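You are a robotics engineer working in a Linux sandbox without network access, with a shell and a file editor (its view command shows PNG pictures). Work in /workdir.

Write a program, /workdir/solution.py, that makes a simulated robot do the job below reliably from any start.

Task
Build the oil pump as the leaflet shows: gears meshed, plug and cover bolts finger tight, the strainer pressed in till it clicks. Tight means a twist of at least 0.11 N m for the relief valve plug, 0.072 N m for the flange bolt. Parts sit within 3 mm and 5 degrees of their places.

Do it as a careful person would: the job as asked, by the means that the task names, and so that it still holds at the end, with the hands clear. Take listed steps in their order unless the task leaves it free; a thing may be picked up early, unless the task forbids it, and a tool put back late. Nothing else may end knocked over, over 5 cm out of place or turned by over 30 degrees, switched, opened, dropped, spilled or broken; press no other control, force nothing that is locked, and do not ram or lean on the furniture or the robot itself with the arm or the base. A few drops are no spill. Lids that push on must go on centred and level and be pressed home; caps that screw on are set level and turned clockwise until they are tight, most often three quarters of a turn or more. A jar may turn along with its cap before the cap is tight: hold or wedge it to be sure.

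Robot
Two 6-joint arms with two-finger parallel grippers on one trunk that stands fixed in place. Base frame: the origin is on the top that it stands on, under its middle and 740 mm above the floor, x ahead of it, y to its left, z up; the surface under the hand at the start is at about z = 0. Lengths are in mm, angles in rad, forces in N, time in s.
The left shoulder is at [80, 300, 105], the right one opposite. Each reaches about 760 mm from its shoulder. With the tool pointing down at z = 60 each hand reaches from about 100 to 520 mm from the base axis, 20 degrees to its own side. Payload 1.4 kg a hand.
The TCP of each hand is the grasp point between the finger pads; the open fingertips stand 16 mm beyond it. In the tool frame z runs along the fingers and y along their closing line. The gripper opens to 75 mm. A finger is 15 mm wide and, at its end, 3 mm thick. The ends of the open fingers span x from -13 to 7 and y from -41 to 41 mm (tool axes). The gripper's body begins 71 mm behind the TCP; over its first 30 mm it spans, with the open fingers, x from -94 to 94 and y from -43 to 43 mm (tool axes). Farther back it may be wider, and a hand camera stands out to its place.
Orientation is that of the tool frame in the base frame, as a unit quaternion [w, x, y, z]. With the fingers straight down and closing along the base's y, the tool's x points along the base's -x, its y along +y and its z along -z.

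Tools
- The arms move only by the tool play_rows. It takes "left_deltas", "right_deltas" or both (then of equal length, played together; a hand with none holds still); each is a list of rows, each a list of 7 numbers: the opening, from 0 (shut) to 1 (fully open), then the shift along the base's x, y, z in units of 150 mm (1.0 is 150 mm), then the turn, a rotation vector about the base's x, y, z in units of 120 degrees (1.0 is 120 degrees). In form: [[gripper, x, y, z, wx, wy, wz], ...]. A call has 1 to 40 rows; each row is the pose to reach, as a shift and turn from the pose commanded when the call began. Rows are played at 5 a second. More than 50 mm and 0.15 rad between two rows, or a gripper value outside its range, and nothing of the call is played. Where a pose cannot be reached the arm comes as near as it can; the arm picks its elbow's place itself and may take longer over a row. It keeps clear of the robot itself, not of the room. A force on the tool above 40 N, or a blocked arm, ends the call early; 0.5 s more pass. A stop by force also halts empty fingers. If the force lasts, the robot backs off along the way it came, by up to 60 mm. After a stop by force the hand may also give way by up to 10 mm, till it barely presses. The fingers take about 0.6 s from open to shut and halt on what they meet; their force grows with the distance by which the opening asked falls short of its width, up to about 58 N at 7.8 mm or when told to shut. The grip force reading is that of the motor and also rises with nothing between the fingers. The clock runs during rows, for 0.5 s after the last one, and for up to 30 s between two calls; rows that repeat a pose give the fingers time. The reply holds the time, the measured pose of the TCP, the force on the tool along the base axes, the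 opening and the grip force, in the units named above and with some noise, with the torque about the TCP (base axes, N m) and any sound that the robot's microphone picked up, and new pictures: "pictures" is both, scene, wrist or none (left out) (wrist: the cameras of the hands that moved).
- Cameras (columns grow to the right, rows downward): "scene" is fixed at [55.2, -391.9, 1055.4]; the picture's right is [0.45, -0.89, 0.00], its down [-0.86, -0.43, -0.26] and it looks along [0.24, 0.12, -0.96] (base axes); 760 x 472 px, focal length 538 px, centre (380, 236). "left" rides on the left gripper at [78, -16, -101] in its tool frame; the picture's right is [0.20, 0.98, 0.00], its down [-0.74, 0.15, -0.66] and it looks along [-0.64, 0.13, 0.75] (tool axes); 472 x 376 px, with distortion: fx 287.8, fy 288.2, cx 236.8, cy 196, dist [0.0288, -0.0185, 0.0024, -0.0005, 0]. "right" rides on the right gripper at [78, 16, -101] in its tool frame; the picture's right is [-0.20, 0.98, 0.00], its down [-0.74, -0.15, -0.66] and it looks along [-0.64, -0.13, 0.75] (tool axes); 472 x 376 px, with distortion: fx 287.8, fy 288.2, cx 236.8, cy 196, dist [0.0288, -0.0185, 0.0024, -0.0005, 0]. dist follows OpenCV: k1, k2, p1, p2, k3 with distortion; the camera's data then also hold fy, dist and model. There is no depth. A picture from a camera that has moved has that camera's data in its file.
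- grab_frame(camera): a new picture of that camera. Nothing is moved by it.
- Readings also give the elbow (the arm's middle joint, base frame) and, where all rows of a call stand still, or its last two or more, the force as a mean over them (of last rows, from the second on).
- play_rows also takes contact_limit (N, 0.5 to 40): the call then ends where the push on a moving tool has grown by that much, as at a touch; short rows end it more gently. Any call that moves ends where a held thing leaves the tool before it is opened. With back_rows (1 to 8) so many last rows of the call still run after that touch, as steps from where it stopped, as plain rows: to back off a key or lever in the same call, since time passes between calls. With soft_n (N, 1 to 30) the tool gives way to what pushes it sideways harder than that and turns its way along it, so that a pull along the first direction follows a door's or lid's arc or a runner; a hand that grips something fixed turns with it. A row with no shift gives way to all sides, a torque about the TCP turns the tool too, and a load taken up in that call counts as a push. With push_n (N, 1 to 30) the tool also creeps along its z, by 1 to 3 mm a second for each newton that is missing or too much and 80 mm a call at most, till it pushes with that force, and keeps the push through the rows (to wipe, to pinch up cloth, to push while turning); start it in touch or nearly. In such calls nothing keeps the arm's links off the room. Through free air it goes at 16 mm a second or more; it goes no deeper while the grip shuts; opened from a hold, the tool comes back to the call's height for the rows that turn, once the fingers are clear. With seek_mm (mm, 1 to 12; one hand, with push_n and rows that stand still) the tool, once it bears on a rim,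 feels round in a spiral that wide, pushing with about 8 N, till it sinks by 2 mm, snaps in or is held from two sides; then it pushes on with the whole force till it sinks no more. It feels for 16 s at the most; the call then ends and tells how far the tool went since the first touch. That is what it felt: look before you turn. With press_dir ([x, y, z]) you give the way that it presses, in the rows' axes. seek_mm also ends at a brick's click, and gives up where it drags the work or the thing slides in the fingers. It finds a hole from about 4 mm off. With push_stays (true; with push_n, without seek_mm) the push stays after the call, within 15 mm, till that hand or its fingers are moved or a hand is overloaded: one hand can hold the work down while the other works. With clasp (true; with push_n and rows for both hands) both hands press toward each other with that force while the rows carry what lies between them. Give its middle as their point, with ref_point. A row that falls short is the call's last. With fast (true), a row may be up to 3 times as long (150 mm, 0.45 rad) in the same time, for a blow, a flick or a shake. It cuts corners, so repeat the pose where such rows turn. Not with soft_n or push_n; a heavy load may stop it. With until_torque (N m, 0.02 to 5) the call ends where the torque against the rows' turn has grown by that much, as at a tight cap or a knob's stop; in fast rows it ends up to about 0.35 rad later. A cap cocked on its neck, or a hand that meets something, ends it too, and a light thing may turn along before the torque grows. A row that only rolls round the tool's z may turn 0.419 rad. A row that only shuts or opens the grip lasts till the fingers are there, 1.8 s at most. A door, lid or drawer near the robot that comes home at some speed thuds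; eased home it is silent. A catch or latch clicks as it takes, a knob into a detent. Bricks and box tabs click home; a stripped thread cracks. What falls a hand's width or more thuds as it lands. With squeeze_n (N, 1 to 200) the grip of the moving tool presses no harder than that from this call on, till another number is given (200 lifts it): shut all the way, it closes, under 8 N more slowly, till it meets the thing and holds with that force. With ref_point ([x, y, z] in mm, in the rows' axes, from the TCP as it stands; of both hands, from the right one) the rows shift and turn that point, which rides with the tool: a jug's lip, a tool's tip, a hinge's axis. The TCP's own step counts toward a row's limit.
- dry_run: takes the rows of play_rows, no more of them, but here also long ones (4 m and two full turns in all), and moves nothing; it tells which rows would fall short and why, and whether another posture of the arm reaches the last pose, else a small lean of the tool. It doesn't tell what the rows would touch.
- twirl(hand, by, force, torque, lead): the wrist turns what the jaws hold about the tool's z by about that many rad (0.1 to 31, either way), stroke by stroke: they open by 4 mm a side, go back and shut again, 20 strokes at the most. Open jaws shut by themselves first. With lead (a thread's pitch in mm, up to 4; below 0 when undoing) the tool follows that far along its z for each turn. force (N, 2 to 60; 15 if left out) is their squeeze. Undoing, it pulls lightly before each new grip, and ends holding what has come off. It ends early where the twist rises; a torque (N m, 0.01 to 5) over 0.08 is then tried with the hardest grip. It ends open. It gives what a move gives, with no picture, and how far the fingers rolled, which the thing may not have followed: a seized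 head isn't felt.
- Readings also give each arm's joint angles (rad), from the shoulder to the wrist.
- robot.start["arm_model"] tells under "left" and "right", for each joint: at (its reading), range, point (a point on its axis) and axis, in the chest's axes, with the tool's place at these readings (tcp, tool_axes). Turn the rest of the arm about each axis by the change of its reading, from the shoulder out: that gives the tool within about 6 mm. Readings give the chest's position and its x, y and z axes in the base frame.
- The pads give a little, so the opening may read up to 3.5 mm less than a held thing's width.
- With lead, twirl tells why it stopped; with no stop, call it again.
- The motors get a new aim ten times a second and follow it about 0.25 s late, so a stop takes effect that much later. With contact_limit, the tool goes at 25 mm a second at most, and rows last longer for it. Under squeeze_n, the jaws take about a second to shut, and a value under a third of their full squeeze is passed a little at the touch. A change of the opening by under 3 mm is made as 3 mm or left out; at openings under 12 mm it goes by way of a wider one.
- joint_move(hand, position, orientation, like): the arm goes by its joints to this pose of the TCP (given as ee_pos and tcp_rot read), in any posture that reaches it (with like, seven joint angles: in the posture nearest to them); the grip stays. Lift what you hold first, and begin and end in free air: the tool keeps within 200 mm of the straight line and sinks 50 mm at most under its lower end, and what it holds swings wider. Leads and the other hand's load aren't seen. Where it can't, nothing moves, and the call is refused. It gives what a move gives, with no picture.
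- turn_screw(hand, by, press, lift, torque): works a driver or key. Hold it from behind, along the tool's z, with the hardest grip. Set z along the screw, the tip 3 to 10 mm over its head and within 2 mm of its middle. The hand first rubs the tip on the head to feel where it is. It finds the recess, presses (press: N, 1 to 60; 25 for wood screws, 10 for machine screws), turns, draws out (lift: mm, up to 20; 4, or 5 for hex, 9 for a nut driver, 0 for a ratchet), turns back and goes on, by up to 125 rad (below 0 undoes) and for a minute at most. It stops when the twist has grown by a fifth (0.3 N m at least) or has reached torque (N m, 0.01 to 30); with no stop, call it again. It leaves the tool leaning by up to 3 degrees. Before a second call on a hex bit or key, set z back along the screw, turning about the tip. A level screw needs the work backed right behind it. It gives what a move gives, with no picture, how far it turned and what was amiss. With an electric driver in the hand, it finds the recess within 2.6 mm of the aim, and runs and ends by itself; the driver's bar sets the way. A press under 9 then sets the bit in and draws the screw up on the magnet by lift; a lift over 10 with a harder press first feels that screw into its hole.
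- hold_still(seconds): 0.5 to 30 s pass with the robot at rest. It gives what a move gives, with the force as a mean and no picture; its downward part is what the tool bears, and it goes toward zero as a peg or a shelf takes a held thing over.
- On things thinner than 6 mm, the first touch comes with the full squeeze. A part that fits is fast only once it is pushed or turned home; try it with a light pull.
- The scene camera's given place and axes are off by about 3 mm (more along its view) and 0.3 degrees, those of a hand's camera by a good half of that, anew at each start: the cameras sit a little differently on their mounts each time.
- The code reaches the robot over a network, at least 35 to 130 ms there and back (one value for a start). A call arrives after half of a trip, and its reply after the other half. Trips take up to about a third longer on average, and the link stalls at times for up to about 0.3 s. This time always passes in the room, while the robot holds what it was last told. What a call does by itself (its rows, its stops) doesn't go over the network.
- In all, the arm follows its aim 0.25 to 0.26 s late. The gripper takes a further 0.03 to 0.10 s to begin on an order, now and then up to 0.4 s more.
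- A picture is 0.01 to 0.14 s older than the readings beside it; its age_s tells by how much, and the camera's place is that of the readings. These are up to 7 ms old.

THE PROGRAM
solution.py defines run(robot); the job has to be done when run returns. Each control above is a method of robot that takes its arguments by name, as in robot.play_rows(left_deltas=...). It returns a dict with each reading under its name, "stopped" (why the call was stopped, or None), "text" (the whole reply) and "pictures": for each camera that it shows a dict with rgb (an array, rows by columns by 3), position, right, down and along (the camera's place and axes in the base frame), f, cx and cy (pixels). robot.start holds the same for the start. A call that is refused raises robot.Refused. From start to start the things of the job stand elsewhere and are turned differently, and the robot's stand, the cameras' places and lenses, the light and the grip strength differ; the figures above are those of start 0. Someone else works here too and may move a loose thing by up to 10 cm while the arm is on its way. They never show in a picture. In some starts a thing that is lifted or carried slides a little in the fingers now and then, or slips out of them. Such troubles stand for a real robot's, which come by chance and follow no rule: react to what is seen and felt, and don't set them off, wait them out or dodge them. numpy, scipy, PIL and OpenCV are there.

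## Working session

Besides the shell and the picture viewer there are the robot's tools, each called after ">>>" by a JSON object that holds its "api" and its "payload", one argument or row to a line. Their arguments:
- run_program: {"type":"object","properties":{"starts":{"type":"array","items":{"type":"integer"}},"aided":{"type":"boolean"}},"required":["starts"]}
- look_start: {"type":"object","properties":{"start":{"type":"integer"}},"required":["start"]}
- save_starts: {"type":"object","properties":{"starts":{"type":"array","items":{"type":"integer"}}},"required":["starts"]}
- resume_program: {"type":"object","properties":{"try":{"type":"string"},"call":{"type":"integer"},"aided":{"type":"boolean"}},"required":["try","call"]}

Start 0 reads:
time_s: 0.0
left_ee_pos: [399.8, 297.5, 115.5]
left_tcp_rot: [0.004, 0.004, 1.0, -0.004]
left_force: [0.2, 0.0, -0.1]
left_wrist_torque: [0.0, -0.01, -0.01]
left_gripper_width: 75.0
left_finger_force: 0.1
left_joint angles: [0.003, 0.428, 0.0, 1.339, 1.367, 1.562, -0.005]
left_elbow: [190.1, 299.1, 345.0]
right_ee_pos: [399.5, -296.6, 130.8]
right_tcp_rot: [0.004, 0.003, 1.0, 0.004]
right_force: [-0.8, -0.3, -0.1]
right_wrist_torque: [-0.01, 0.0, -0.03]
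right_gripper_width: 75.0
right_finger_force: 0.1
right_joint angles: [0.005, 0.433, 0.0, 1.272, 1.429, 1.562, 0.012]
right_elbow: [190.9, -298.9, 345.0]
chest position: [0.0, -0.2, 105.2]
chest axes: [[1.0, 0.0, 0.0], [0.0, 1.0, 0.0], [0.0, 0.0, 1.0]]
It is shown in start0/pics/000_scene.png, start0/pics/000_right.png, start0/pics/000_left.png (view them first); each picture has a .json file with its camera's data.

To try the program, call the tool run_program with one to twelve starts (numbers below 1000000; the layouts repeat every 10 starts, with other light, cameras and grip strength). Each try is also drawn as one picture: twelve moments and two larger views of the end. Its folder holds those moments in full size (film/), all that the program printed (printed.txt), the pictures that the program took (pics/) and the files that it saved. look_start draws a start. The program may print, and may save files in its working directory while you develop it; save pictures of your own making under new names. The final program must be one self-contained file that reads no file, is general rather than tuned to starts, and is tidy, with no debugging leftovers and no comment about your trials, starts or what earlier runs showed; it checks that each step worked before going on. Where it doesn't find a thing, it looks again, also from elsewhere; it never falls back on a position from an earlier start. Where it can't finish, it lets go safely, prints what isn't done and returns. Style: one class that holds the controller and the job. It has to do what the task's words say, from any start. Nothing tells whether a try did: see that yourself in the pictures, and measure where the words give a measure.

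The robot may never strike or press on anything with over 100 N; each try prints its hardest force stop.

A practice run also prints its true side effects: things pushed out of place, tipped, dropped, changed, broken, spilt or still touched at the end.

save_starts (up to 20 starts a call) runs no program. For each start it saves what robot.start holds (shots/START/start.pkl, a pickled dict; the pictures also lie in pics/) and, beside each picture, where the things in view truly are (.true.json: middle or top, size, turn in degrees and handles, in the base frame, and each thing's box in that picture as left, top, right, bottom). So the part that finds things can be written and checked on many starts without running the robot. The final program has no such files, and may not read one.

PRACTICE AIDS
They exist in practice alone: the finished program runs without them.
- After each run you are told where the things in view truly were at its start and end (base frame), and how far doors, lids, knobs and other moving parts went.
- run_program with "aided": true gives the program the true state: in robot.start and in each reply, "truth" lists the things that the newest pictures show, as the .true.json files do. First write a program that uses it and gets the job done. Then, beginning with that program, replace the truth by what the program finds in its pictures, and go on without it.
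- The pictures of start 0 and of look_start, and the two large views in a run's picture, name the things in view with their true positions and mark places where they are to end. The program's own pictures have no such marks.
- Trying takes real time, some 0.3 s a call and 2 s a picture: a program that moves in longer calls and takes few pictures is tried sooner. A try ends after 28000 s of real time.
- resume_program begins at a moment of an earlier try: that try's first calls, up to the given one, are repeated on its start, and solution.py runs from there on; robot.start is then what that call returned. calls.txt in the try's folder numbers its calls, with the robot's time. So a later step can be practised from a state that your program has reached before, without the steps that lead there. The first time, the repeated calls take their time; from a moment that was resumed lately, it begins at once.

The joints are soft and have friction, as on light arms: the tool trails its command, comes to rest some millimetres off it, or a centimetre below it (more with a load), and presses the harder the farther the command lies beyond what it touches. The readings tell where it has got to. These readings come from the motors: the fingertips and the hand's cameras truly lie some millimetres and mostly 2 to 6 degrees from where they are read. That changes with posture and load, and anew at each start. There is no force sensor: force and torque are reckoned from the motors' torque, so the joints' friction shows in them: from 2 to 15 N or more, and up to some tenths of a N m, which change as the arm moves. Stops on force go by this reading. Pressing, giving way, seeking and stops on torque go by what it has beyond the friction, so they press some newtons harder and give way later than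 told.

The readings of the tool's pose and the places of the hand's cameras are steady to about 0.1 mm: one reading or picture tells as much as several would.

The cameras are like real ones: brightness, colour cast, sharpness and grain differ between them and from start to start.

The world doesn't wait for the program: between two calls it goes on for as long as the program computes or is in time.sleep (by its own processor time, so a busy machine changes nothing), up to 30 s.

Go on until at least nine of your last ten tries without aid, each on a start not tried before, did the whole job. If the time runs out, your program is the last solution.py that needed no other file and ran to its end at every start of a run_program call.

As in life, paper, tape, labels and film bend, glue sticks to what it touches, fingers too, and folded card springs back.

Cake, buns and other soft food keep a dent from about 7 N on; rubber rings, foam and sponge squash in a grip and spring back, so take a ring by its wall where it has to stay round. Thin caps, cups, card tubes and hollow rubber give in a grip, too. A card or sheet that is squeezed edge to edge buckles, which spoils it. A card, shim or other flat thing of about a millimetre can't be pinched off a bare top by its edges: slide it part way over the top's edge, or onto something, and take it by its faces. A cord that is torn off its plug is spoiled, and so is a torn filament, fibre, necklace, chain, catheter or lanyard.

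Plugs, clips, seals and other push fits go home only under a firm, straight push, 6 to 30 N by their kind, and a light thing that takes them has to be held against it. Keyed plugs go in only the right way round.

```bash
cd /workdir; ls -laR . | head -100; nproc; free -g; python3 -c "import cv2, numpy, scipy; print(cv2.__version__, numpy.__version__, scipy.__version__)"
```

```text
.:
total 16
drwxr-xr-x  4 agent agent 4096 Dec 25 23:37 .
drwxr-xr-x 22 root  root  4096 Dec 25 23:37 ..
drwxr-xr-x  2 agent agent 4096 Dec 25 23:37 pics
drwxr-xr-x  3 agent agent 4096 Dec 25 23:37 start0

./pics:
total 8
drwxr-xr-x 2 agent agent 4096 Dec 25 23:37 .
drwxr-xr-x 4 agent agent 4096 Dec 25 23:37 ..

./start0:
total 12
drwxr-xr-x 3 agent agent 4096 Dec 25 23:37 .
drwxr-xr-x 4 agent agent 4096 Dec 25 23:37 ..
drwxr-xr-x 2 agent agent 4096 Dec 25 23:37 pics

./start0/pics:
total 940
drwxr-xr-x 2 agent agent   4096 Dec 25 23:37 .
drwxr-xr-x 3 agent agent   4096 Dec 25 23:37 ..
-rw-r--r-- 1 agent agent    273 Jan  1  1970 000_left.json
-rw-r--r-- 1 agent agent 196236 Jan  1  1970 000_left.png
-rw-r--r-- 1 agent agent    275 Jan  1  1970 000_right.json
-rw-r--r-- 1 agent agent 252994 Jan  1  1970 000_right.png
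-rw-r--r-- 1 agent agent    195 Jan  1  1970 000_scene.json
-rw-r--r-- 1 agent agent 488296 Jan  1  1970 000_scene.png
2
               total        used        free      shared  buff/cache   available
Mem:               3           0           3           0           0           3
Swap:              0           0           0
4.12.0 2.3.5 1.16.1
```

View /workdir/start0/pics/000_scene.png

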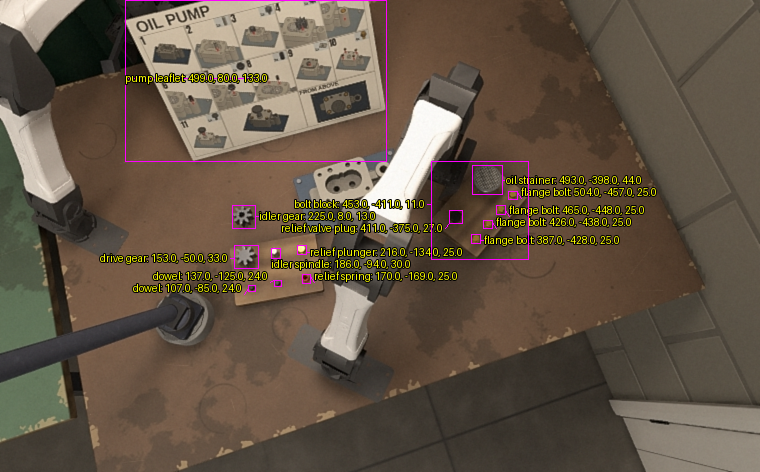

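View /workdir/start0/pics/000_right.png

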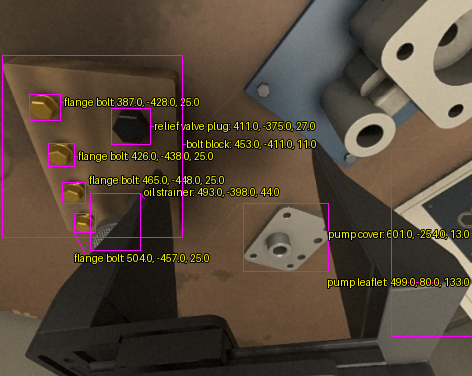

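View /workdir/start0/pics/000_left.png

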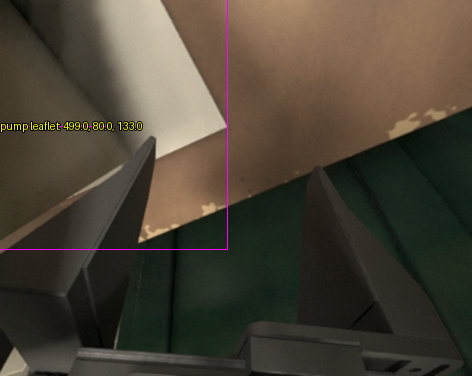

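>>> {"api": "save_starts", "payload": {
  "starts": [0,1,2,3,4,5,6,7,8,9,10,11,12,13,14,15,16,17,18,19]
}}

```text
shots/0: start.pkl, pics/000_scene.true.json, pics/000_right.true.json, pics/000_left.true.json
shots/1: start.pkl, pics/000_scene.true.json, pics/000_right.true.json, pics/000_left.true.json
shots/2: start.pkl, pics/000_scene.true.json, pics/000_right.true.json, pics/000_left.true.json
shots/3: start.pkl, pics/000_scene.true.json, pics/000_right.true.json, pics/000_left.true.json
shots/4: start.pkl, pics/000_scene.true.json, pics/000_right.true.json, pics/000_left.true.json
shots/5: start.pkl, pics/000_scene.true.json, pics/000_right.true.json, pics/000_left.true.json
shots/6: start.pkl, pics/000_scene.true.json, pics/000_right.true.json, pics/000_left.true.json
shots/7: start.pkl, pics/000_scene.true.json, pics/000_right.true.json, pics/000_left.true.json
shots/8: start.pkl, pics/000_scene.true.json, pics/000_right.true.json, pics/000_left.true.json
shots/9: start.pkl, pics/000_scene.true.json, pics/000_right.true.json, pics/000_left.true.json
start 10: the simulator could not run this start; take another
shots/11: start.pkl, pics/000_scene.true.json, pics/000_right.true.json, pics/000_left.true.json
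shots/12: start.pkl, pics/000_scene.true.json, pics/000_right.true.json, pics/000_left.true.json
shots/13: start.pkl, pics/000_scene.true.json, pics/000_right.true.json, pics/000_left.true.json
shots/14: start.pkl, pics/000_scene.true.json, pics/000_right.true.json, pics/000_left.true.json
shots/15: start.pkl, pics/000_scene.true.json, pics/000_right.true.json, pics/000_left.true.json
shots/16: start.pkl, pics/000_scene.true.json, pics/000_right.true.json, pics/000_left.true.json
shots/17: start.pkl, pics/000_scene.true.json, pics/000_right.true.json, pics/000_left.true.json
shots/18: start.pkl, pics/000_scene.true.json, pics/000_right.true.json, pics/000_left.true.json
shots/19: start.pkl, pics/000_scene.true.json, pics/000_right.true.json, pics/000_left.true.json
```

```bash
cd /workdir; cat start0/pics/*.json; ls -R shots | head -40
```

```text
{"position": [321.0, 282.8, 215.4], "right": [-0.1956, 0.9807, -0.0099], "down": [0.7343, 0.1532, 0.6613], "along": [0.65, 0.1221, -0.7501], "f": 287.8, "cx": 236.8, "cy": 196.0, "fy": 288.2, "dist": [0.0288, -0.0185, 0.0024, -0.0005, 0], "model": "radial", "age_s": 0.088}{"position": [320.8, -280.9, 231.5], "right": [0.2086, 0.978, 0.0101], "down": [0.7328, -0.1631, 0.6607], "along": [0.6477, -0.1304, -0.7507], "f": 287.8, "cx": 236.8, "cy": 196.0, "fy": 288.2, "dist": [0.0288, -0.0185, 0.0024, -0.0005, 0], "model": "radial", "age_s": 0.096}{"position": [55.2, -391.9, 1055.4], "right": [0.4501, -0.893, 0.0], "down": [-0.8611, -0.4341, -0.2647], "along": [0.2364, 0.1191, -0.9643], "f": 538.2, "cx": 380.0, "cy": 236.0, "age_s": 0.086}shots:
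0
1
11
12
13
14
15
16
17
18
19
2
3
4
5
6
7
8
9

shots/0:
pics
start.pkl

shots/0/pics:
000_left.json
000_left.png
000_left.true.json
000_right.json
000_right.png
000_right.true.json
000_scene.json
000_scene.png
000_scene.true.json

shots/1:
pics
start.pkl
```

```bash
cd /workdir; cat shots/0/pics/000_scene.true.json; echo; cat shots/0/pics/000_right.true.json; echo; python3 -c "
import pickle
d=pickle.load(open('shots/0/start.pkl','rb'))
for k,v in d.items():
    if k=='pictures':
        for c,p in v.items(): print(c,{a:(b if a!='rgb' else b.shape) for a,b in p.items()})
    else: print(k,':',v)
"
```

```text
{"time_s": 0.0, "things": [{"name": "idler spindle", "centre": [186.0, -94.0, 30.0], "size": [12.0, 12.0, 43.0], "yaw": -53.0, "tilt": 0, "foot_top_z": [8.0, 51.0], "box": [271, 248, 280, 258]}, {"name": "drive gear", "centre": [153.0, -50.0, 33.0], "size": [40.0, 40.0, 54.0], "yaw": -53.0, "tilt": 0, "foot_top_z": [6.0, 60.0], "box": [234, 245, 258, 268]}, {"name": "idler gear", "centre": [225.0, 8.0, 13.0], "size": [40.0, 40.0, 26.0], "yaw": -65.0, "tilt": 0, "foot_top_z": [0.0, 26.0], "box": [232, 205, 255, 228]}, {"name": "relief plunger", "centre": [216.0, -134.0, 25.0], "size": [16.0, 16.0, 22.0], "yaw": -53.0, "tilt": 0, "foot_top_z": [14.0, 36.0], "box": [297, 245, 306, 254]}, {"name": "relief spring", "centre": [170.0, -169.0, 25.0], "size": [14.0, 14.0, 26.0], "yaw": -53.0, "tilt": 0, "foot_top_z": [12.0, 38.0], "box": [302, 274, 310, 283]}, {"name": "pump cover", "centre": [601.0, -254.0, 13.0], "size": [104.0, 80.0, 26.0], "yaw": -34.0, "tilt": 0, "foot_top_z": [0.0, 26.0]}, {"name": "dowel", "centre": [107.0, -85.0, 24.0], "size": [10.0, 10.0, 20.0], "yaw": -53.0, "tilt": 0, "foot_top_z": [14.0, 34.0], "box": [248, 285, 255, 291]}, {"name": "dowel",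 "centre": [137.0, -125.0, 24.0], "size": [10.0, 10.0, 20.0], "yaw": -53.0, "tilt": 0, "foot_top_z": [14.0, 34.0], "box": [274, 280, 281, 286]}, {"name": "relief valve plug", "centre": [411.0, -375.0, 27.0], "size": [22.0, 25.0, 20.0], "yaw": -14.0, "tilt": 0, "foot_top_z": [17.0, 37.0], "box": [449, 210, 462, 223]}, {"name": "oil strainer", "centre": [493.0, -398.0, 44.0], "size": [57.0, 57.0, 70.0], "yaw": -14.0, "tilt": 0, "foot_top_z": [9.0, 79.0], "box": [472, 165, 502, 194]}, {"name": "flange bolt", "centre": [387.0, -428.0, 25.0], "size": [17.0, 17.0, 26.0], "yaw": -14.0, "tilt": 0, "foot_top_z": [12.0, 38.0], "box": [471, 234, 480, 243]}, {"name": "flange bolt", "centre": [426.0, -438.0, 25.0], "size": [17.0, 17.0, 26.0], "yaw": 3.0, "tilt": 0, "foot_top_z": [12.0, 38.0], "box": [483, 220, 492, 228]}, {"name": "flange bolt", "centre": [465.0, -448.0, 25.0], "size": [17.0, 17.0, 26.0], "yaw": 20.0, "tilt": 0, "foot_top_z": [12.0, 38.0], "box": [496, 205, 505, 214]}, {"name": "flange bolt", "centre": [504.0, -457.0, 25.0], "size": [17.0, 17.0, 26.0], "yaw": 37.0, "tilt": 0, "foot_top_z": [12.0, 38.0], "box": [508, 191, 517, 199]}, {"name": "bolt block", "centre": [453.0, -411.0, 11.0], "size": [170.0, 116.0, 22.0], "yaw": -14.0, "tilt": 0, "foot_top_z": [0.0, 22.0], "box": [431, 161, 528, 259]}, {"name": "pump leaflet", "centre": [499.0, 80.0, 133.0], "size": [420.0, 193.0, 265.0], "yaw": -47.0, "tilt": 0, "foot_top_z": [0.0, 265.0], "box": [125, 0, 386, 161]}]}
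{"time_s": 0.0, "things": [{"name": "idler spindle", "centre": [186.0, -94.0, 30.0], "size": [12.0, 12.0, 43.0], "yaw": -53.0, "tilt": 0, "foot_top_z": [8.0, 51.0]}, {"name": "drive gear", "centre": [153.0, -50.0, 33.0], "size": [40.0, 40.0, 54.0], "yaw": -53.0, "tilt": 0, "foot_top_z": [6.0, 60.0]}, {"name": "idler gear", "centre": [225.0, 8.0, 13.0], "size": [40.0, 40.0, 26.0], "yaw": -65.0, "tilt": 0, "foot_top_z": [0.0, 26.0]}, {"name": "relief plunger", "centre": [216.0, -134.0, 25.0], "size": [16.0, 16.0, 22.0], "yaw": -53.0, "tilt": 0, "foot_top_z": [14.0, 36.0]}, {"name": "relief spring", "centre": [170.0, -169.0, 25.0], "size": [14.0, 14.0, 26.0], "yaw": -53.0, "tilt": 0, "foot_top_z": [12.0, 38.0]}, {"name": "pump cover", "centre": [601.0, -254.0, 13.0], "size": [104.0, 80.0, 26.0], "yaw": -34.0, "tilt": 0, "foot_top_z": [0.0, 26.0], "box": [243, 203, 328, 271]}, {"name": "dowel", "centre": [107.0, -85.0, 24.0], "size": [10.0, 10.0, 20.0], "yaw": -53.0, "tilt": 0, "foot_top_z": [14.0, 34.0]}, {"name": "dowel", "centre": [137.0, -125.0, 24.0], "size": [10.0, 10.0, 20.0], "yaw": -53.0, "tilt": 0, "foot_top_z": [14.0, 34.0]}, {"name": "relief valve plug", "centre": [411.0, -375.0, 27.0], "size": [22.0, 25.0, 20.0], "yaw": -14.0, "tilt": 0, "foot_top_z": [17.0, 37.0], "box": [111, 108, 150, 144]}, {"name": "oil strainer", "centre": [493.0, -398.0, 44.0], "size": [57.0, 57.0, 70.0], "yaw": -14.0, "tilt": 0, "foot_top_z": [9.0, 79.0], "box": [90, 193, 140, 250]}, {"name": "flange bolt", "centre": [387.0, -428.0, 25.0], "size": [17.0, 17.0, 26.0], "yaw": -14.0, "tilt": 0, "foot_top_z": [12.0, 38.0], "box": [29, 94, 60, 120]}, {"name": "flange bolt", "centre": [426.0, -438.0, 25.0], "size": [17.0, 17.0, 26.0], "yaw": 3.0, "tilt": 0, "foot_top_z": [12.0, 38.0], "box": [48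, 143, 74, 166]}, {"name": "flange bolt", "centre": [465.0, -448.0, 25.0], "size": [17.0, 17.0, 26.0], "yaw": 20.0, "tilt": 0, "foot_top_z": [12.0, 38.0], "box": [62, 182, 85, 203]}, {"name": "flange bolt", "centre": [504.0, -457.0, 25.0], "size": [17.0, 17.0, 26.0], "yaw": 37.0, "tilt": 0, "foot_top_z": [12.0, 38.0], "box": [74, 213, 95, 232]}, {"name": "bolt block", "centre": [453.0, -411.0, 11.0], "size": [170.0, 116.0, 22.0], "yaw": -14.0, "tilt": 0, "foot_top_z": [0.0, 22.0], "box": [2, 55, 182, 237]}, {"name": "pump leaflet", "centre": [499.0, 80.0, 133.0], "size": [420.0, 193.0, 265.0], "yaw": -47.0, "tilt": 0, "foot_top_z": [0.0, 265.0], "box": [391, 149, 486, 336]}]}
stopped : None
text : time_s: 0.0
left_ee_pos: [399.8, 297.5, 115.5]
left_tcp_rot: [0.004, 0.004, 1.0, -0.004]
left_force: [0.2, 0.0, -0.1]
left_wrist_torque: [0.0, -0.01, -0.01]
left_gripper_width: 75.0
left_finger_force: 0.1
left_joint angles: [0.003, 0.428, 0.0, 1.339, 1.367, 1.562, -0.005]
left_elbow: [190.1, 299.1, 345.0]
right_ee_pos: [399.5, -296.6, 130.8]
right_tcp_rot: [0.004, 0.003, 1.0, 0.004]
right_force: [-0.8, -0.3, -0.1]
right_wrist_torque: [-0.01, 0.0, -0.03]
right_gripper_width: 75.0
right_finger_force: 0.1
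right_joint angles: [0.005, 0.433, 0.0, 1.272, 1.429, 1.562, 0.012]
right_elbow: [190.9, -298.9, 345.0]
chest position: [0.0, -0.2, 105.2]
chest axes: [[1.0, 0.0, 0.0], [0.0, 1.0, 0.0], [0.0, 0.0, 1.0]]
time_s : 0.0
left_ee_pos : [399.8, 297.5, 115.5]
left_tcp_rot : [0.004, 0.004, 1.0, -0.004]
left_force : [0.2, 0.0, -0.1]
left_wrist_torque : [0.0, -0.01, -0.01]
left_gripper_width : 75.0
left_finger_force : 0.1
left_joint angles : [0.003, 0.428, 0.0, 1.339, 1.367, 1.562, -0.005]
left_elbow : [190.1, 299.1, 345.0]
right_ee_pos : [399.5, -296.6, 130.8]
right_tcp_rot : [0.004, 0.003, 1.0, 0.004]
right_force : [-0.8, -0.3, -0.1]
right_wrist_torque : [-0.01, 0.0, -0.03]
right_gripper_width : 75.0
right_finger_force : 0.1
right_joint angles : [0.005, 0.433, 0.0, 1.272, 1.429, 1.562, 0.012]
right_elbow : [190.9, -298.9, 345.0]
chest position : [0.0, -0.2, 105.2]
chest axes : [[1.0, 0.0, 0.0], [0.0, 1.0, 0.0], [0.0, 0.0, 1.0]]
scene {'position': array([  55.2, -391.9, 1055.4]), 'right': array([ 0.4501, -0.893 ,  0.    ]), 'down': array([-0.8611, -0.4341, -0.2647]), 'along': array([ 0.2364,  0.1191, -0.9643]), 'f': 538.2, 'cx': 380.0, 'cy': 236.0, 'age_s': 0.086, 'rgb': (472, 760, 3)}
right {'position': array([ 320.8, -280.9,  231.5]), 'right': array([0.2086, 0.978 , 0.0101]), 'down': array([ 0.7328, -0.1631,  0.6607]), 'along': array([ 0.6477, -0.1304, -0.7507]), 'f': 287.8, 'cx': 236.8, 'cy': 196.0, 'fy': 288.2, 'dist': array([ 0.0288, -0.0185,  0.0024, -0.0005,  0.    ]), 'model': 'radial', 'age_s': 0.096, 'rgb': (376, 472, 3)}
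left {'position': array([321. , 282.8, 215.4]), 'right': array([-0.1956,  0.9807, -0.0099]), 'down': array([0.7343, 0.1532, 0.6613]), 'along': array([ 0.65  ,  0.1221, -0.7501]), 'f': 287.8, 'cx': 236.8, 'cy': 196.0, 'fy': 288.2, 'dist': array([ 0.0288, -0.0185,  0.0024, -0.0005,  0.    ]), 'model': 'radial', 'age_s': 0.088, 'rgb': (376, 472, 3)}
arm_model : {'left': {'at': [0.00367, 0.4283, 0.0, 1.33902, 1.36589, 1.5619, -0.00489], 'range': [[-2.58309, 3.01942], [-1.53589, 2.05949], [0.0, 0.0], [0.03491, 3.05433], [-1.53589, 1.53589], [0.03491, 3.10669], [-2.05949, 2.05949]], 'point': [[60.0, 300.0, -40.9], [80.0, 299.9, 0.0], [80.0, 299.9, 0.0], [189.7, 299.5, 240.2], [441.6, 298.6, 251.2], [481.8, 298.4, 177.5], [442.6, 298.3, 141.9]], 'axis': [[0.0, 0.0, -1.0], [0.0037, 1.0, 0.0], [0.0, 0.0, 0.0], [0.0037, 1.0, 0.0], [0.0037, 1.0, 0.0], [1.0, -0.0037, 0.0085], [-0.0084, 0.0089, 0.9999]], 'slides': [False, False, False, False, False, False, False], 'tcp': [399.7, 297.5, 10.5], 'tool_axes': [[-0.9999, 0.0086, -0.0085], [0.0086, 0.9999, -0.0089], [0.0084, -0.0089, -0.9999]]}, 'right': {'at': [0.00436, 0.43337, 0.0, 1.27165, 1.42855, 1.56224, 0.01152], 'range': [[-2.58309, 3.01942], [-1.53589, 2.05949], [0.0, 0.0], [0.03491, 3.05433], [-1.53589, 1.53589], [0.03491, 3.10669], [-2.05949, 2.05949]], 'point': [[60.0, -300.0, -40.9], [80.0, -299.9, 0.0], [80.0, -299.9, 0.0], [190.9, -299.4, 239.6], [441.7, -298.3, 266.3], [481.8, -298.1, 192.6], [442.6, -298.0, 157.0]], 'axis': [[0.0, 0.0, 1.0], [-0.0044, 1.0, 0.0], [0.0, 0.0, 0.0], [-0.0044, 1.0, 0.0], [-0.0044, 1.0, 0.0], [-1.0, -0.0044, -0.008], [0.0079, 0.0086, -0.9999]], 'slides': [False, False, False, False, False, False, False], 'tcp': [399.6, -296.6, 25.7], 'tool_axes': [[-0.9999, 0.0072, -0.0079], [0.0071, 0.9999, 0.0087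], [0.0079, 0.0086, -0.9999]]}}
```

```bash
cd /workdir; mkdir -p v; python3 -c "
from PIL import Image
ims=[Image.open(f'shots/{i}/pics/000_scene.png') for i in range(10)]
for k in range(3):
    W=Image.new('RGB',(1520,944))
    for j,i in enumerate(range(4*k,min(10,4*k+4))):
        W.paste(ims[i],((j%2)*760,(j//2)*472))
    W.save(f'v/m{k}.png')
im=ims[0].crop((110,0,410,170)).resize((1500,850),Image.LANCZOS); im.save('v/leaf.png')
"
```

```text
(no output)
```

View /workdir/v/m0.png

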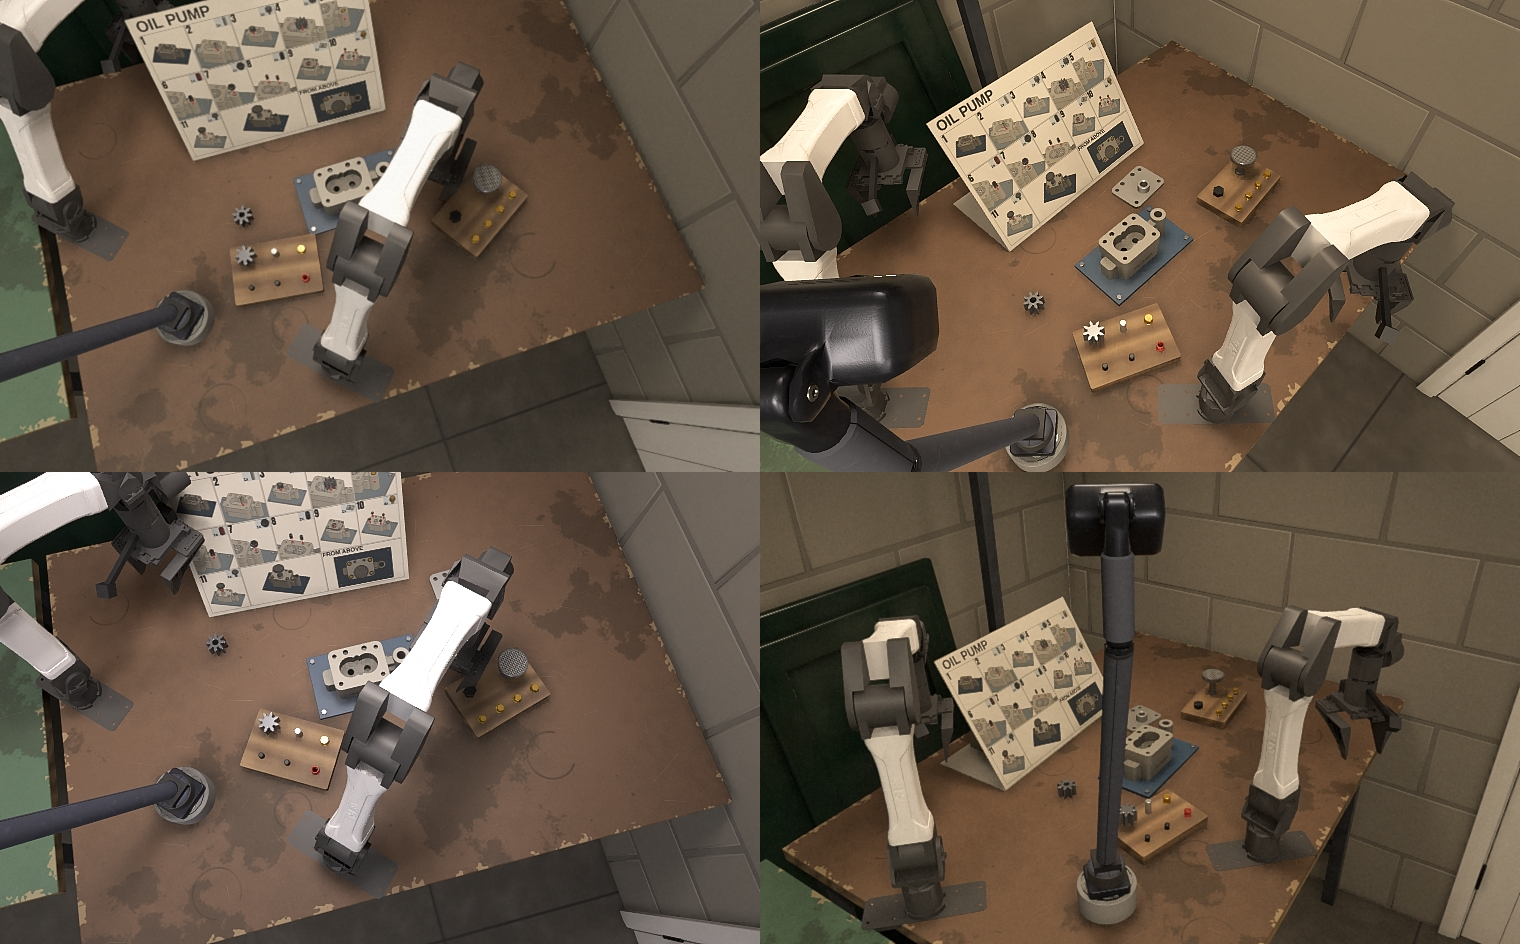

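View /workdir/v/m1.png

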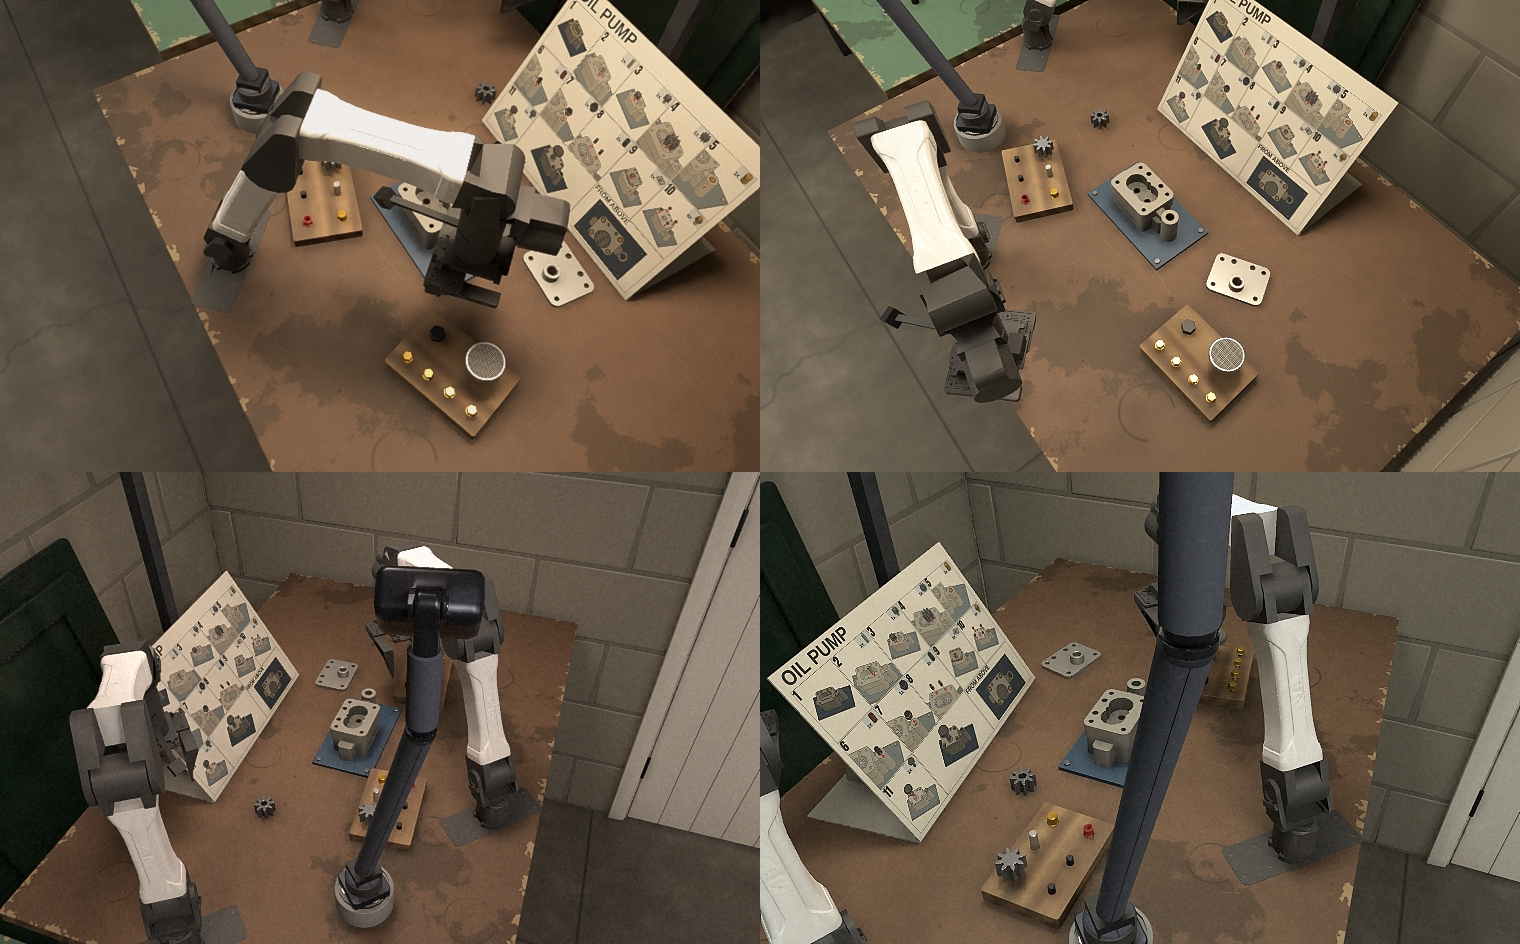

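View /workdir/v/m2.png

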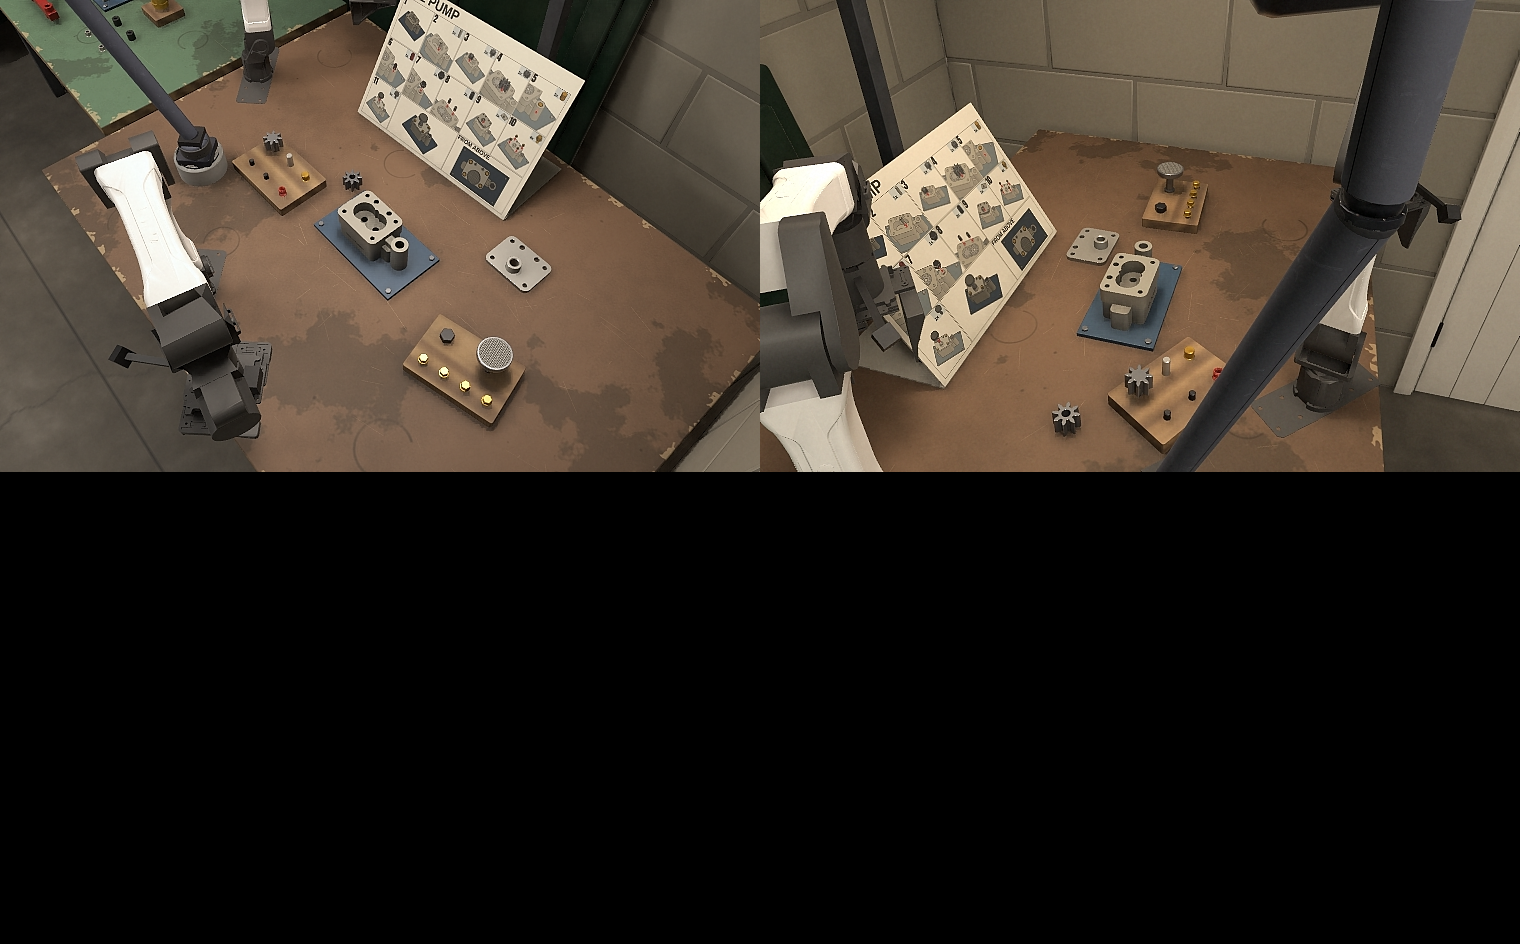

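View /workdir/v/leaf.png

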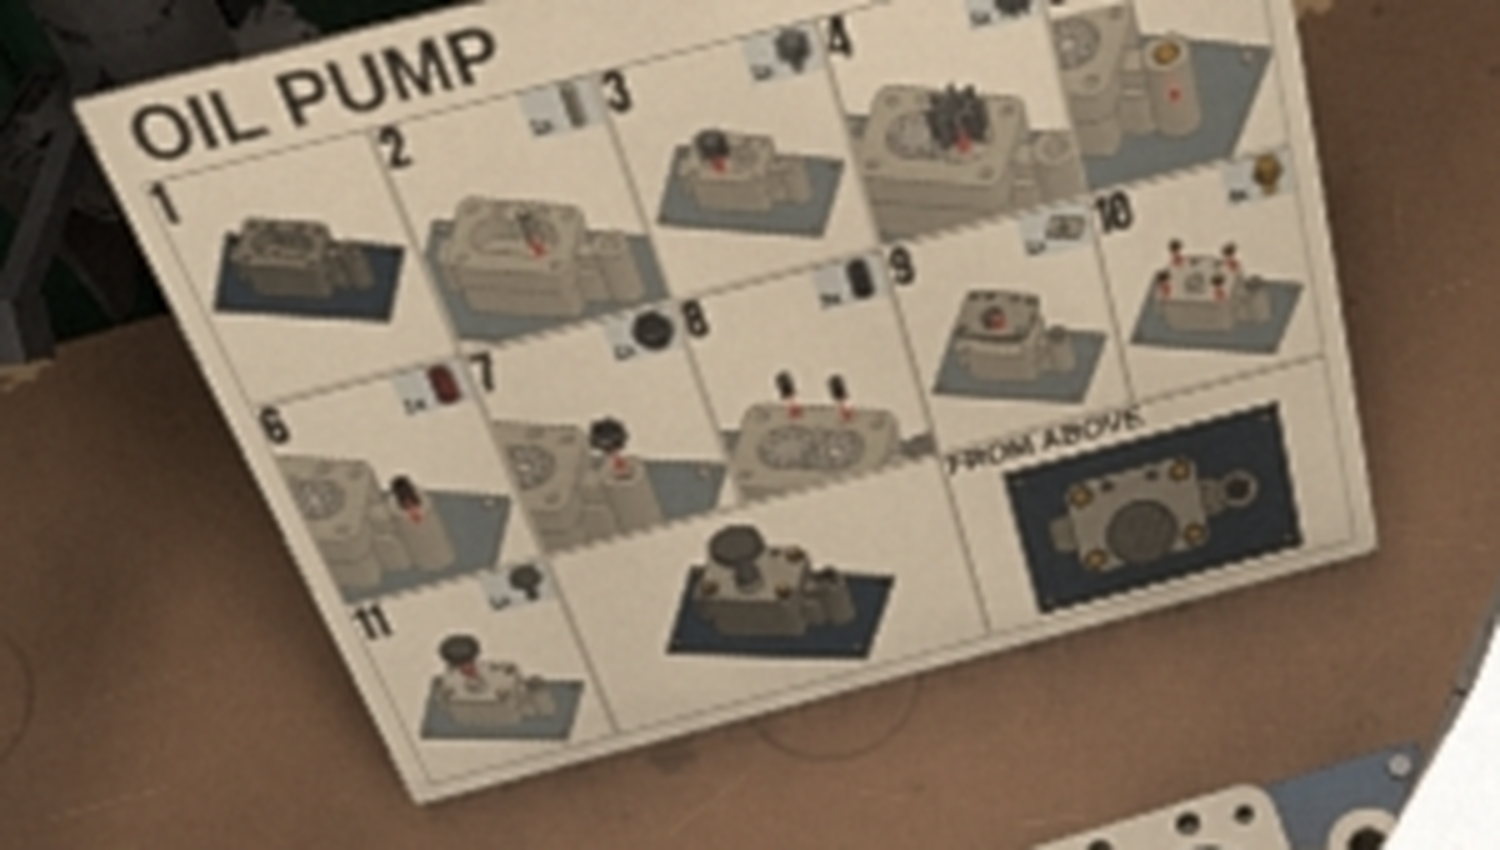

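```bash
cd /workdir; python3 -c "
import json,pickle
for i in list(range(10))+[11,12,13]:
    d=pickle.load(open(f'shots/{i}/start.pkl','rb'))
    print('==',i,d['left_ee_pos'],d['left_tcp_rot'],d['right_ee_pos'],d['right_tcp_rot'],d['chest position'], d['pictures']['scene']['position'], d['pictures']['scene']['f'], d['pictures']['right']['f'],d['pictures']['right']['rgb'].shape)
    seen={}
    for c in ['scene','right','left']:
        for t in json.load(open(f'shots/{i}/pics/000_{c}.true.json'))['things']:
            seen[(t['name'],tuple(t['centre']))]=t
    print('   '+'; '.join(f\"{t['name']} {[int(x) for x in t['centre']]} {int(t['yaw'])}\" for t in seen.values()))
"
```

```text
== 0 [399.8, 297.5, 115.5] [0.004, 0.004, 1.0, -0.004] [399.5, -296.6, 130.8] [0.004, 0.003, 1.0, 0.004] [0.0, -0.2, 105.2] [  55.2 -391.9 1055.4] 538.2 287.8 (376, 472, 3)
   idler spindle [186, -94, 30] -53; drive gear [153, -50, 33] -53; idler gear [225, 8, 13] -65; relief plunger [216, -134, 25] -53; relief spring [170, -169, 25] -53; pump cover [601, -254, 13] -34; dowel [107, -85, 24] -53; dowel [137, -125, 24] -53; relief valve plug [411, -375, 27] -14; oil strainer [493, -398, 44] -14; flange bolt [387, -428, 25] -14; flange bolt [426, -438, 25] 3; flange bolt [465, -448, 25] 20; flange bolt [504, -457, 25] 37; bolt block [453, -411, 11] -14; pump leaflet [499, 80, 133] -47
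== 1 [398.8, 296.8, 123.6] [0.003, -0.004, 1.0, -0.004] [156.9, -536.2, 131.2] [-0.006, 0.004, 1.0, 0.003] [0.1, 0.0, 105.0] [-244.8 -162.   934.5] 538.7 287.8 (376, 472, 3)
   idler spindle [192, -140, 30] -70; drive gear [173, -88, 33] -70; idler gear [254, 32, 13] -20; relief plunger [209, -187, 25] -70; relief spring [155, -207, 25] -70; pump cover [553, -171, 13] -40; dowel [118, -108, 24] -70; dowel [136, -155, 24] -70; relief valve plug [515, -346, 27] -39; oil strainer [579, -402, 44] -39; flange bolt [471, -385, 25] -39; flange bolt [502, -410, 25] -22; flange bolt [533, -435, 25] -5; flange bolt [564, -460, 25] 12; pump leaflet [600, 26, 133] -42; wide parts block [164, -145, 11] -70
== 2 [301.5, 241.2, 131.2] [0.002, 0.004, 1.0, -0.005] [399.8, -296.7, 130.7] [0.004, 0.004, 1.0, 0.004] [-0.0, 0.0, 104.8] [  61.3 -379.1 1040. ] 551.0 287.8 (376, 472, 3)
   idler spindle [203, -118, 30] -75; drive gear [189, -65, 33] -75; idler gear [276, 128, 13] -54; relief plunger [216, -166, 25] -75; relief spring [160, -181, 25] -75; pump cover [642, -222, 13] -42; dowel [133, -80, 24] -75; dowel [146, -128, 24] -75; relief valve plug [440, -353, 27] -29; oil strainer [513, -397, 44] -29; flange bolt [403, -399, 25] -29; flange bolt [438, -419, 25] -12; flange bolt [473, -438, 25] 5; flange bolt [508, -457, 25] 22; bolt block [472, -399, 11] -29; pump leaflet [532, 93, 133] -47
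== 3 [308.5, 296.9, 132.6] [0.003, -0.004, 1.0, -0.003] [157.1, -537.1, 131.4] [-0.006, 0.004, 1.0, 0.001] [-0.1, -0.0, 105.0] [-775.5  112.7  839.8] 648.4 287.8 (376, 472, 3)
   idler spindle [186, -115, 30] -61; drive gear [160, -66, 33] -61; idler gear [308, 31, 13] -21; relief plunger [211, -158, 25] -61; relief spring [160, -186, 25] -61; pump cover [562, -174, 13] -56; dowel [109, -95, 24] -61; dowel [133, -138, 24] -61; relief valve plug [550, -327, 27] -40; oil strainer [614, -383, 44] -40; flange bolt [506, -365, 25] -40; flange bolt [537, -391, 25] -23; flange bolt [567, -416, 25] -6; flange bolt [598, -442, 25] 11; pump leaflet [561, 79, 133] -44; wide parts block [160, -124, 11] -61
== 4 [400.2, 296.4, 130.1] [0.004, -0.004, 1.0, -0.005] [399.0, -297.0, 130.9] [0.004, 0.002, 1.0, 0.003] [0.2, 0.0, 104.9] [ 426.9 -724.5  959.2] 648.4 287.8 (376, 472, 3)
   idler spindle [199, -149, 30] -64; drive gear [175, -100, 33] -64; idler gear [404, 150, 13] -44; relief plunger [221, -194, 25] -64; relief spring [168, -219, 25] -64; pump cover [588, -193, 13] -51; dowel [144, -170, 24] -64; relief valve plug [421, -359, 27] -27; oil strainer [495, -399, 44] -27; flange bolt [386, -406, 25] -27; flange bolt [422, -424, 25] -10; flange bolt [457, -442, 25] 7; flange bolt [493, -460, 25] 24; bolt block [454, -403, 11] -27; wide parts block [172, -157, 11] -64; pump leaflet [623, 4, 133] -46
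== 5 [399.0, 296.7, 130.7] [0.003, -0.003, 1.0, -0.004] [157.5, -537.0, 131.3] [-0.004, 0.004, 1.0, 0.002] [-0.0, -0.0, 104.8] [ 435.7 -785.1  970.5] 579.8 287.8 (376, 472, 3)
   idler spindle [172, -107, 30] -68; drive gear [152, -56, 33] -68; idler gear [248, 62, 13] -37; relief plunger [191, -153, 25] -68; relief spring [137, -175, 25] -68; pump cover [558, -288, 13] -15; dowel [98, -77, 24] -68; dowel [117, -124, 24] -68; relief valve plug [473, -403, 27] -41; oil strainer [535, -461, 44] -41; flange bolt [427, -441, 25] -41; flange bolt [457, -467, 25] -24; flange bolt [488, -493, 25] -7; flange bolt [518, -519, 25] 10; pump leaflet [585, 35, 133] -44; bolt block [494, -455, 11] -41
== 6 [301.1, 241.1, 129.9] [0.003, 0.004, 1.0, -0.005] [399.9, -296.8, 130.7] [0.004, 0.004, 1.0, 0.004] [-0.2, 0.1, 105.1] [-564.3  240.3  999.2] 648.4 287.8 (376, 472, 3)
   idler spindle [179, -110, 30] -40; drive gear [137, -74, 33] -40; idler gear [265, 89, 13] -16; relief plunger [217, -142, 25] -40; pump cover [589, -203, 13] -43; dowel [99, -119, 24] -40; dowel [138, -151, 24] -40; relief valve plug [448, -329, 27] -38; oil strainer [513, -385, 44] -38; flange bolt [404, -369, 25] -38; flange bolt [436, -393, 25] -21; flange bolt [467, -418, 25] -4; flange bolt [498, -443, 25] 13; bolt block [472, -380, 11] -38; pump leaflet [547, 95, 133] -44; wide parts block [157, -128, 11] -40
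== 7 [295.0, 375.3, 133.8] [0.004, -0.006, 1.0, -0.004] [399.3, -296.2, 134.8] [0.003, 0.004, 1.0, 0.005] [-0.2, -0.1, 105.0] [-415.8  135.9  732.3] 648.4 287.8 (376, 472, 3)
   idler spindle [185, 42, 30] -46; drive gear [147, 82, 33] -46; idler gear [327, 22, 13] -53; relief plunger [220, 6, 25] -46; relief spring [178, -34, 25] -46; pump cover [633, -158, 13] -59; dowel [105, 42, 24] -46; dowel [140, 6, 24] -46; relief valve plug [439, -348, 27] -37; oil strainer [504, -401, 44] -37; flange bolt [395, -388, 25] -37; flange bolt [427, -412, 25] -20; flange bolt [459, -436, 25] -3; flange bolt [491, -460, 25] 14; bolt block [463, -398, 11] -37; pump leaflet [498, 132, 133] -39
== 8 [294.5, 375.6, 136.9] [0.003, -0.004, 1.0, -0.003] [162.7, -534.6, 130.5] [-0.005, 0.004, 1.0, 0.003] [-0.1, 0.1, 105.0] [ 428.5 -803.5  964.2] 602.6 287.8 (376, 472, 3)
   idler spindle [187, 5, 30] -44; drive gear [147, 43, 33] -44; idler gear [317, -21, 13] -41; relief plunger [223, -30, 25] -44; relief spring [183, -72, 25] -44; pump cover [645, -192, 13] -45; dowel [107, 1, 24] -44; dowel [143, -34, 24] -44; relief valve plug [512, -361, 27] -31; oil strainer [583, -408, 44] -31; flange bolt [473, -406, 25] -31; flange bolt [507, -426, 25] -14; flange bolt [541, -447, 25] 3; flange bolt [575, -468, 25] 20; pump leaflet [528, 119, 133] -42; bolt block [541, -409, 11] -31
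== 9 [301.1, 241.1, 129.8] [0.002, 0.004, 1.0, -0.005] [157.2, -536.9, 130.8] [-0.005, 0.004, 1.0, 0.001] [-0.0, -0.1, 105.0] [-315.7  215.2  706.7] 591.7 287.8 (376, 472, 3)
   idler spindle [188, -116, 30] -77; drive gear [176, -62, 33] -77; idler gear [191, 45, 13] -35; relief plunger [200, -164, 25] -77; relief spring [143, -177, 25] -77; pump cover [549, -169, 13] -46; dowel [119, -75, 24] -77; dowel [131, -124, 24] -77; relief valve plug [568, -336, 27] -42; oil strainer [629, -395, 44] -42; flange bolt [522, -372, 25] -42; flange bolt [552, -399, 25] -25; flange bolt [581, -426, 25] -8; flange bolt [611, -453, 25] 9; pump leaflet [553, 93, 133] -46; wide parts block [160, -117, 11] -77
== 11 [399.0, 296.7, 123.4] [0.003, -0.004, 1.0, -0.005] [156.9, -536.4, 131.2] [-0.006, 0.004, 1.0, 0.003] [-0.1, -0.1, 105.0] [-308.  -159.   876.9] 581.2 287.8 (376, 472, 3)
   idler spindle [192, -140, 30] -70; drive gear [173, -88, 33] -70; idler gear [254, 32, 13] -20; relief plunger [209, -187, 25] -70; relief spring [155, -207, 25] -70; pump cover [553, -171, 13] -40; dowel [118, -108, 24] -70; dowel [136, -155, 24] -70; relief valve plug [515, -346, 27] -39; oil strainer [579, -402, 44] -39; flange bolt [471, -385, 25] -39; flange bolt [502, -410, 25] -22; flange bolt [533, -435, 25] -5; flange bolt [564, -460, 25] 12; pump leaflet [600, 26, 133] -42; wide parts block [164, -145, 11] -70
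== 12 [301.4, 241.0, 131.2] [0.003, 0.003, 1.0, -0.005] [399.5, -296.7, 130.7] [0.004, 0.004, 1.0, 0.003] [-0.1, 0.1, 105.0] [-310.5  229.1  672.5] 648.4 287.8 (376, 472, 3)
   idler spindle [203, -118, 30] -75; drive gear [189, -65, 33] -75; idler gear [276, 128, 13] -54; relief plunger [216, -166, 25] -75; relief spring [160, -181, 25] -75; pump cover [642, -222, 13] -42; dowel [133, -80, 24] -75; dowel [146, -128, 24] -75; relief valve plug [440, -353, 27] -29; oil strainer [513, -397, 44] -29; flange bolt [403, -399, 25] -29; flange bolt [438, -419, 25] -12; flange bolt [473, -438, 25] 5; flange bolt [508, -457, 25] 22; bolt block [472, -399, 11] -29; pump leaflet [532, 93, 133] -47
== 13 [308.5, 297.0, 132.7] [0.003, -0.004, 1.0, -0.003] [157.2, -537.3, 131.4] [-0.005, 0.004, 1.0, 0.001] [0.1, -0.0, 105.0] [-462.3  -29.6  725.2] 648.4 287.8 (376, 472, 3)
   idler spindle [186, -115, 30] -61; drive gear [160, -66, 33] -61; relief plunger [211, -158, 25] -61; relief spring [160, -186, 25] -61; pump cover [562, -174, 13] -56; dowel [109, -95, 24] -61; dowel [133, -138, 24] -61; relief valve plug [550, -327, 27] -40; oil strainer [614, -383, 44] -40; flange bolt [506, -365, 25] -40; flange bolt [537, -391, 25] -23; flange bolt [567, -416, 25] -6; flange bolt [598, -442, 25] 11; pump leaflet [560, 78, 133] -44; wide parts block [160, -124, 11] -61
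```

>>> {"api": "look_start", "payload": {
  "start": 5
}}

```text
time_s: 0.0
left_ee_pos: [399.0, 296.7, 130.7]
left_tcp_rot: [0.003, -0.003, 1.0, -0.004]
left_force: [0.1, 0.9, 0.0]
left_wrist_torque: [-0.03, -0.02, 0.01]
left_gripper_width: 74.9
left_finger_force: 0.2
left_joint angles: [0.003, 0.433, 0.0, 1.272, 1.431, 1.562, 0.012]
left_elbow: [191.0, 299.2, 344.9]
right_ee_pos: [157.5, -537.0, 131.3]
right_tcp_rot: [-0.004, 0.004, 1.0, 0.002]
right_force: [-0.2, -0.2, -0.9]
right_wrist_torque: [-0.02, 0.03, -0.03]
right_gripper_width: 74.9
right_finger_force: 0.0
right_joint angles: [-1.03, 0.023, 0.0, 1.78, 1.347, 1.578, -1.021]
right_elbow: [73.1, -321.9, 369.2]
chest position: [-0.0, -0.0, 104.8]
chest axes: [[1.0, 0.0, 0.0], [0.0, 1.0, 0.0], [0.0, 0.0, 1.0]]
pictures: runs/002_start5/pics/000_scene.png, runs/002_start5/pics/000_right.png, runs/002_start5/pics/000_left.png
```

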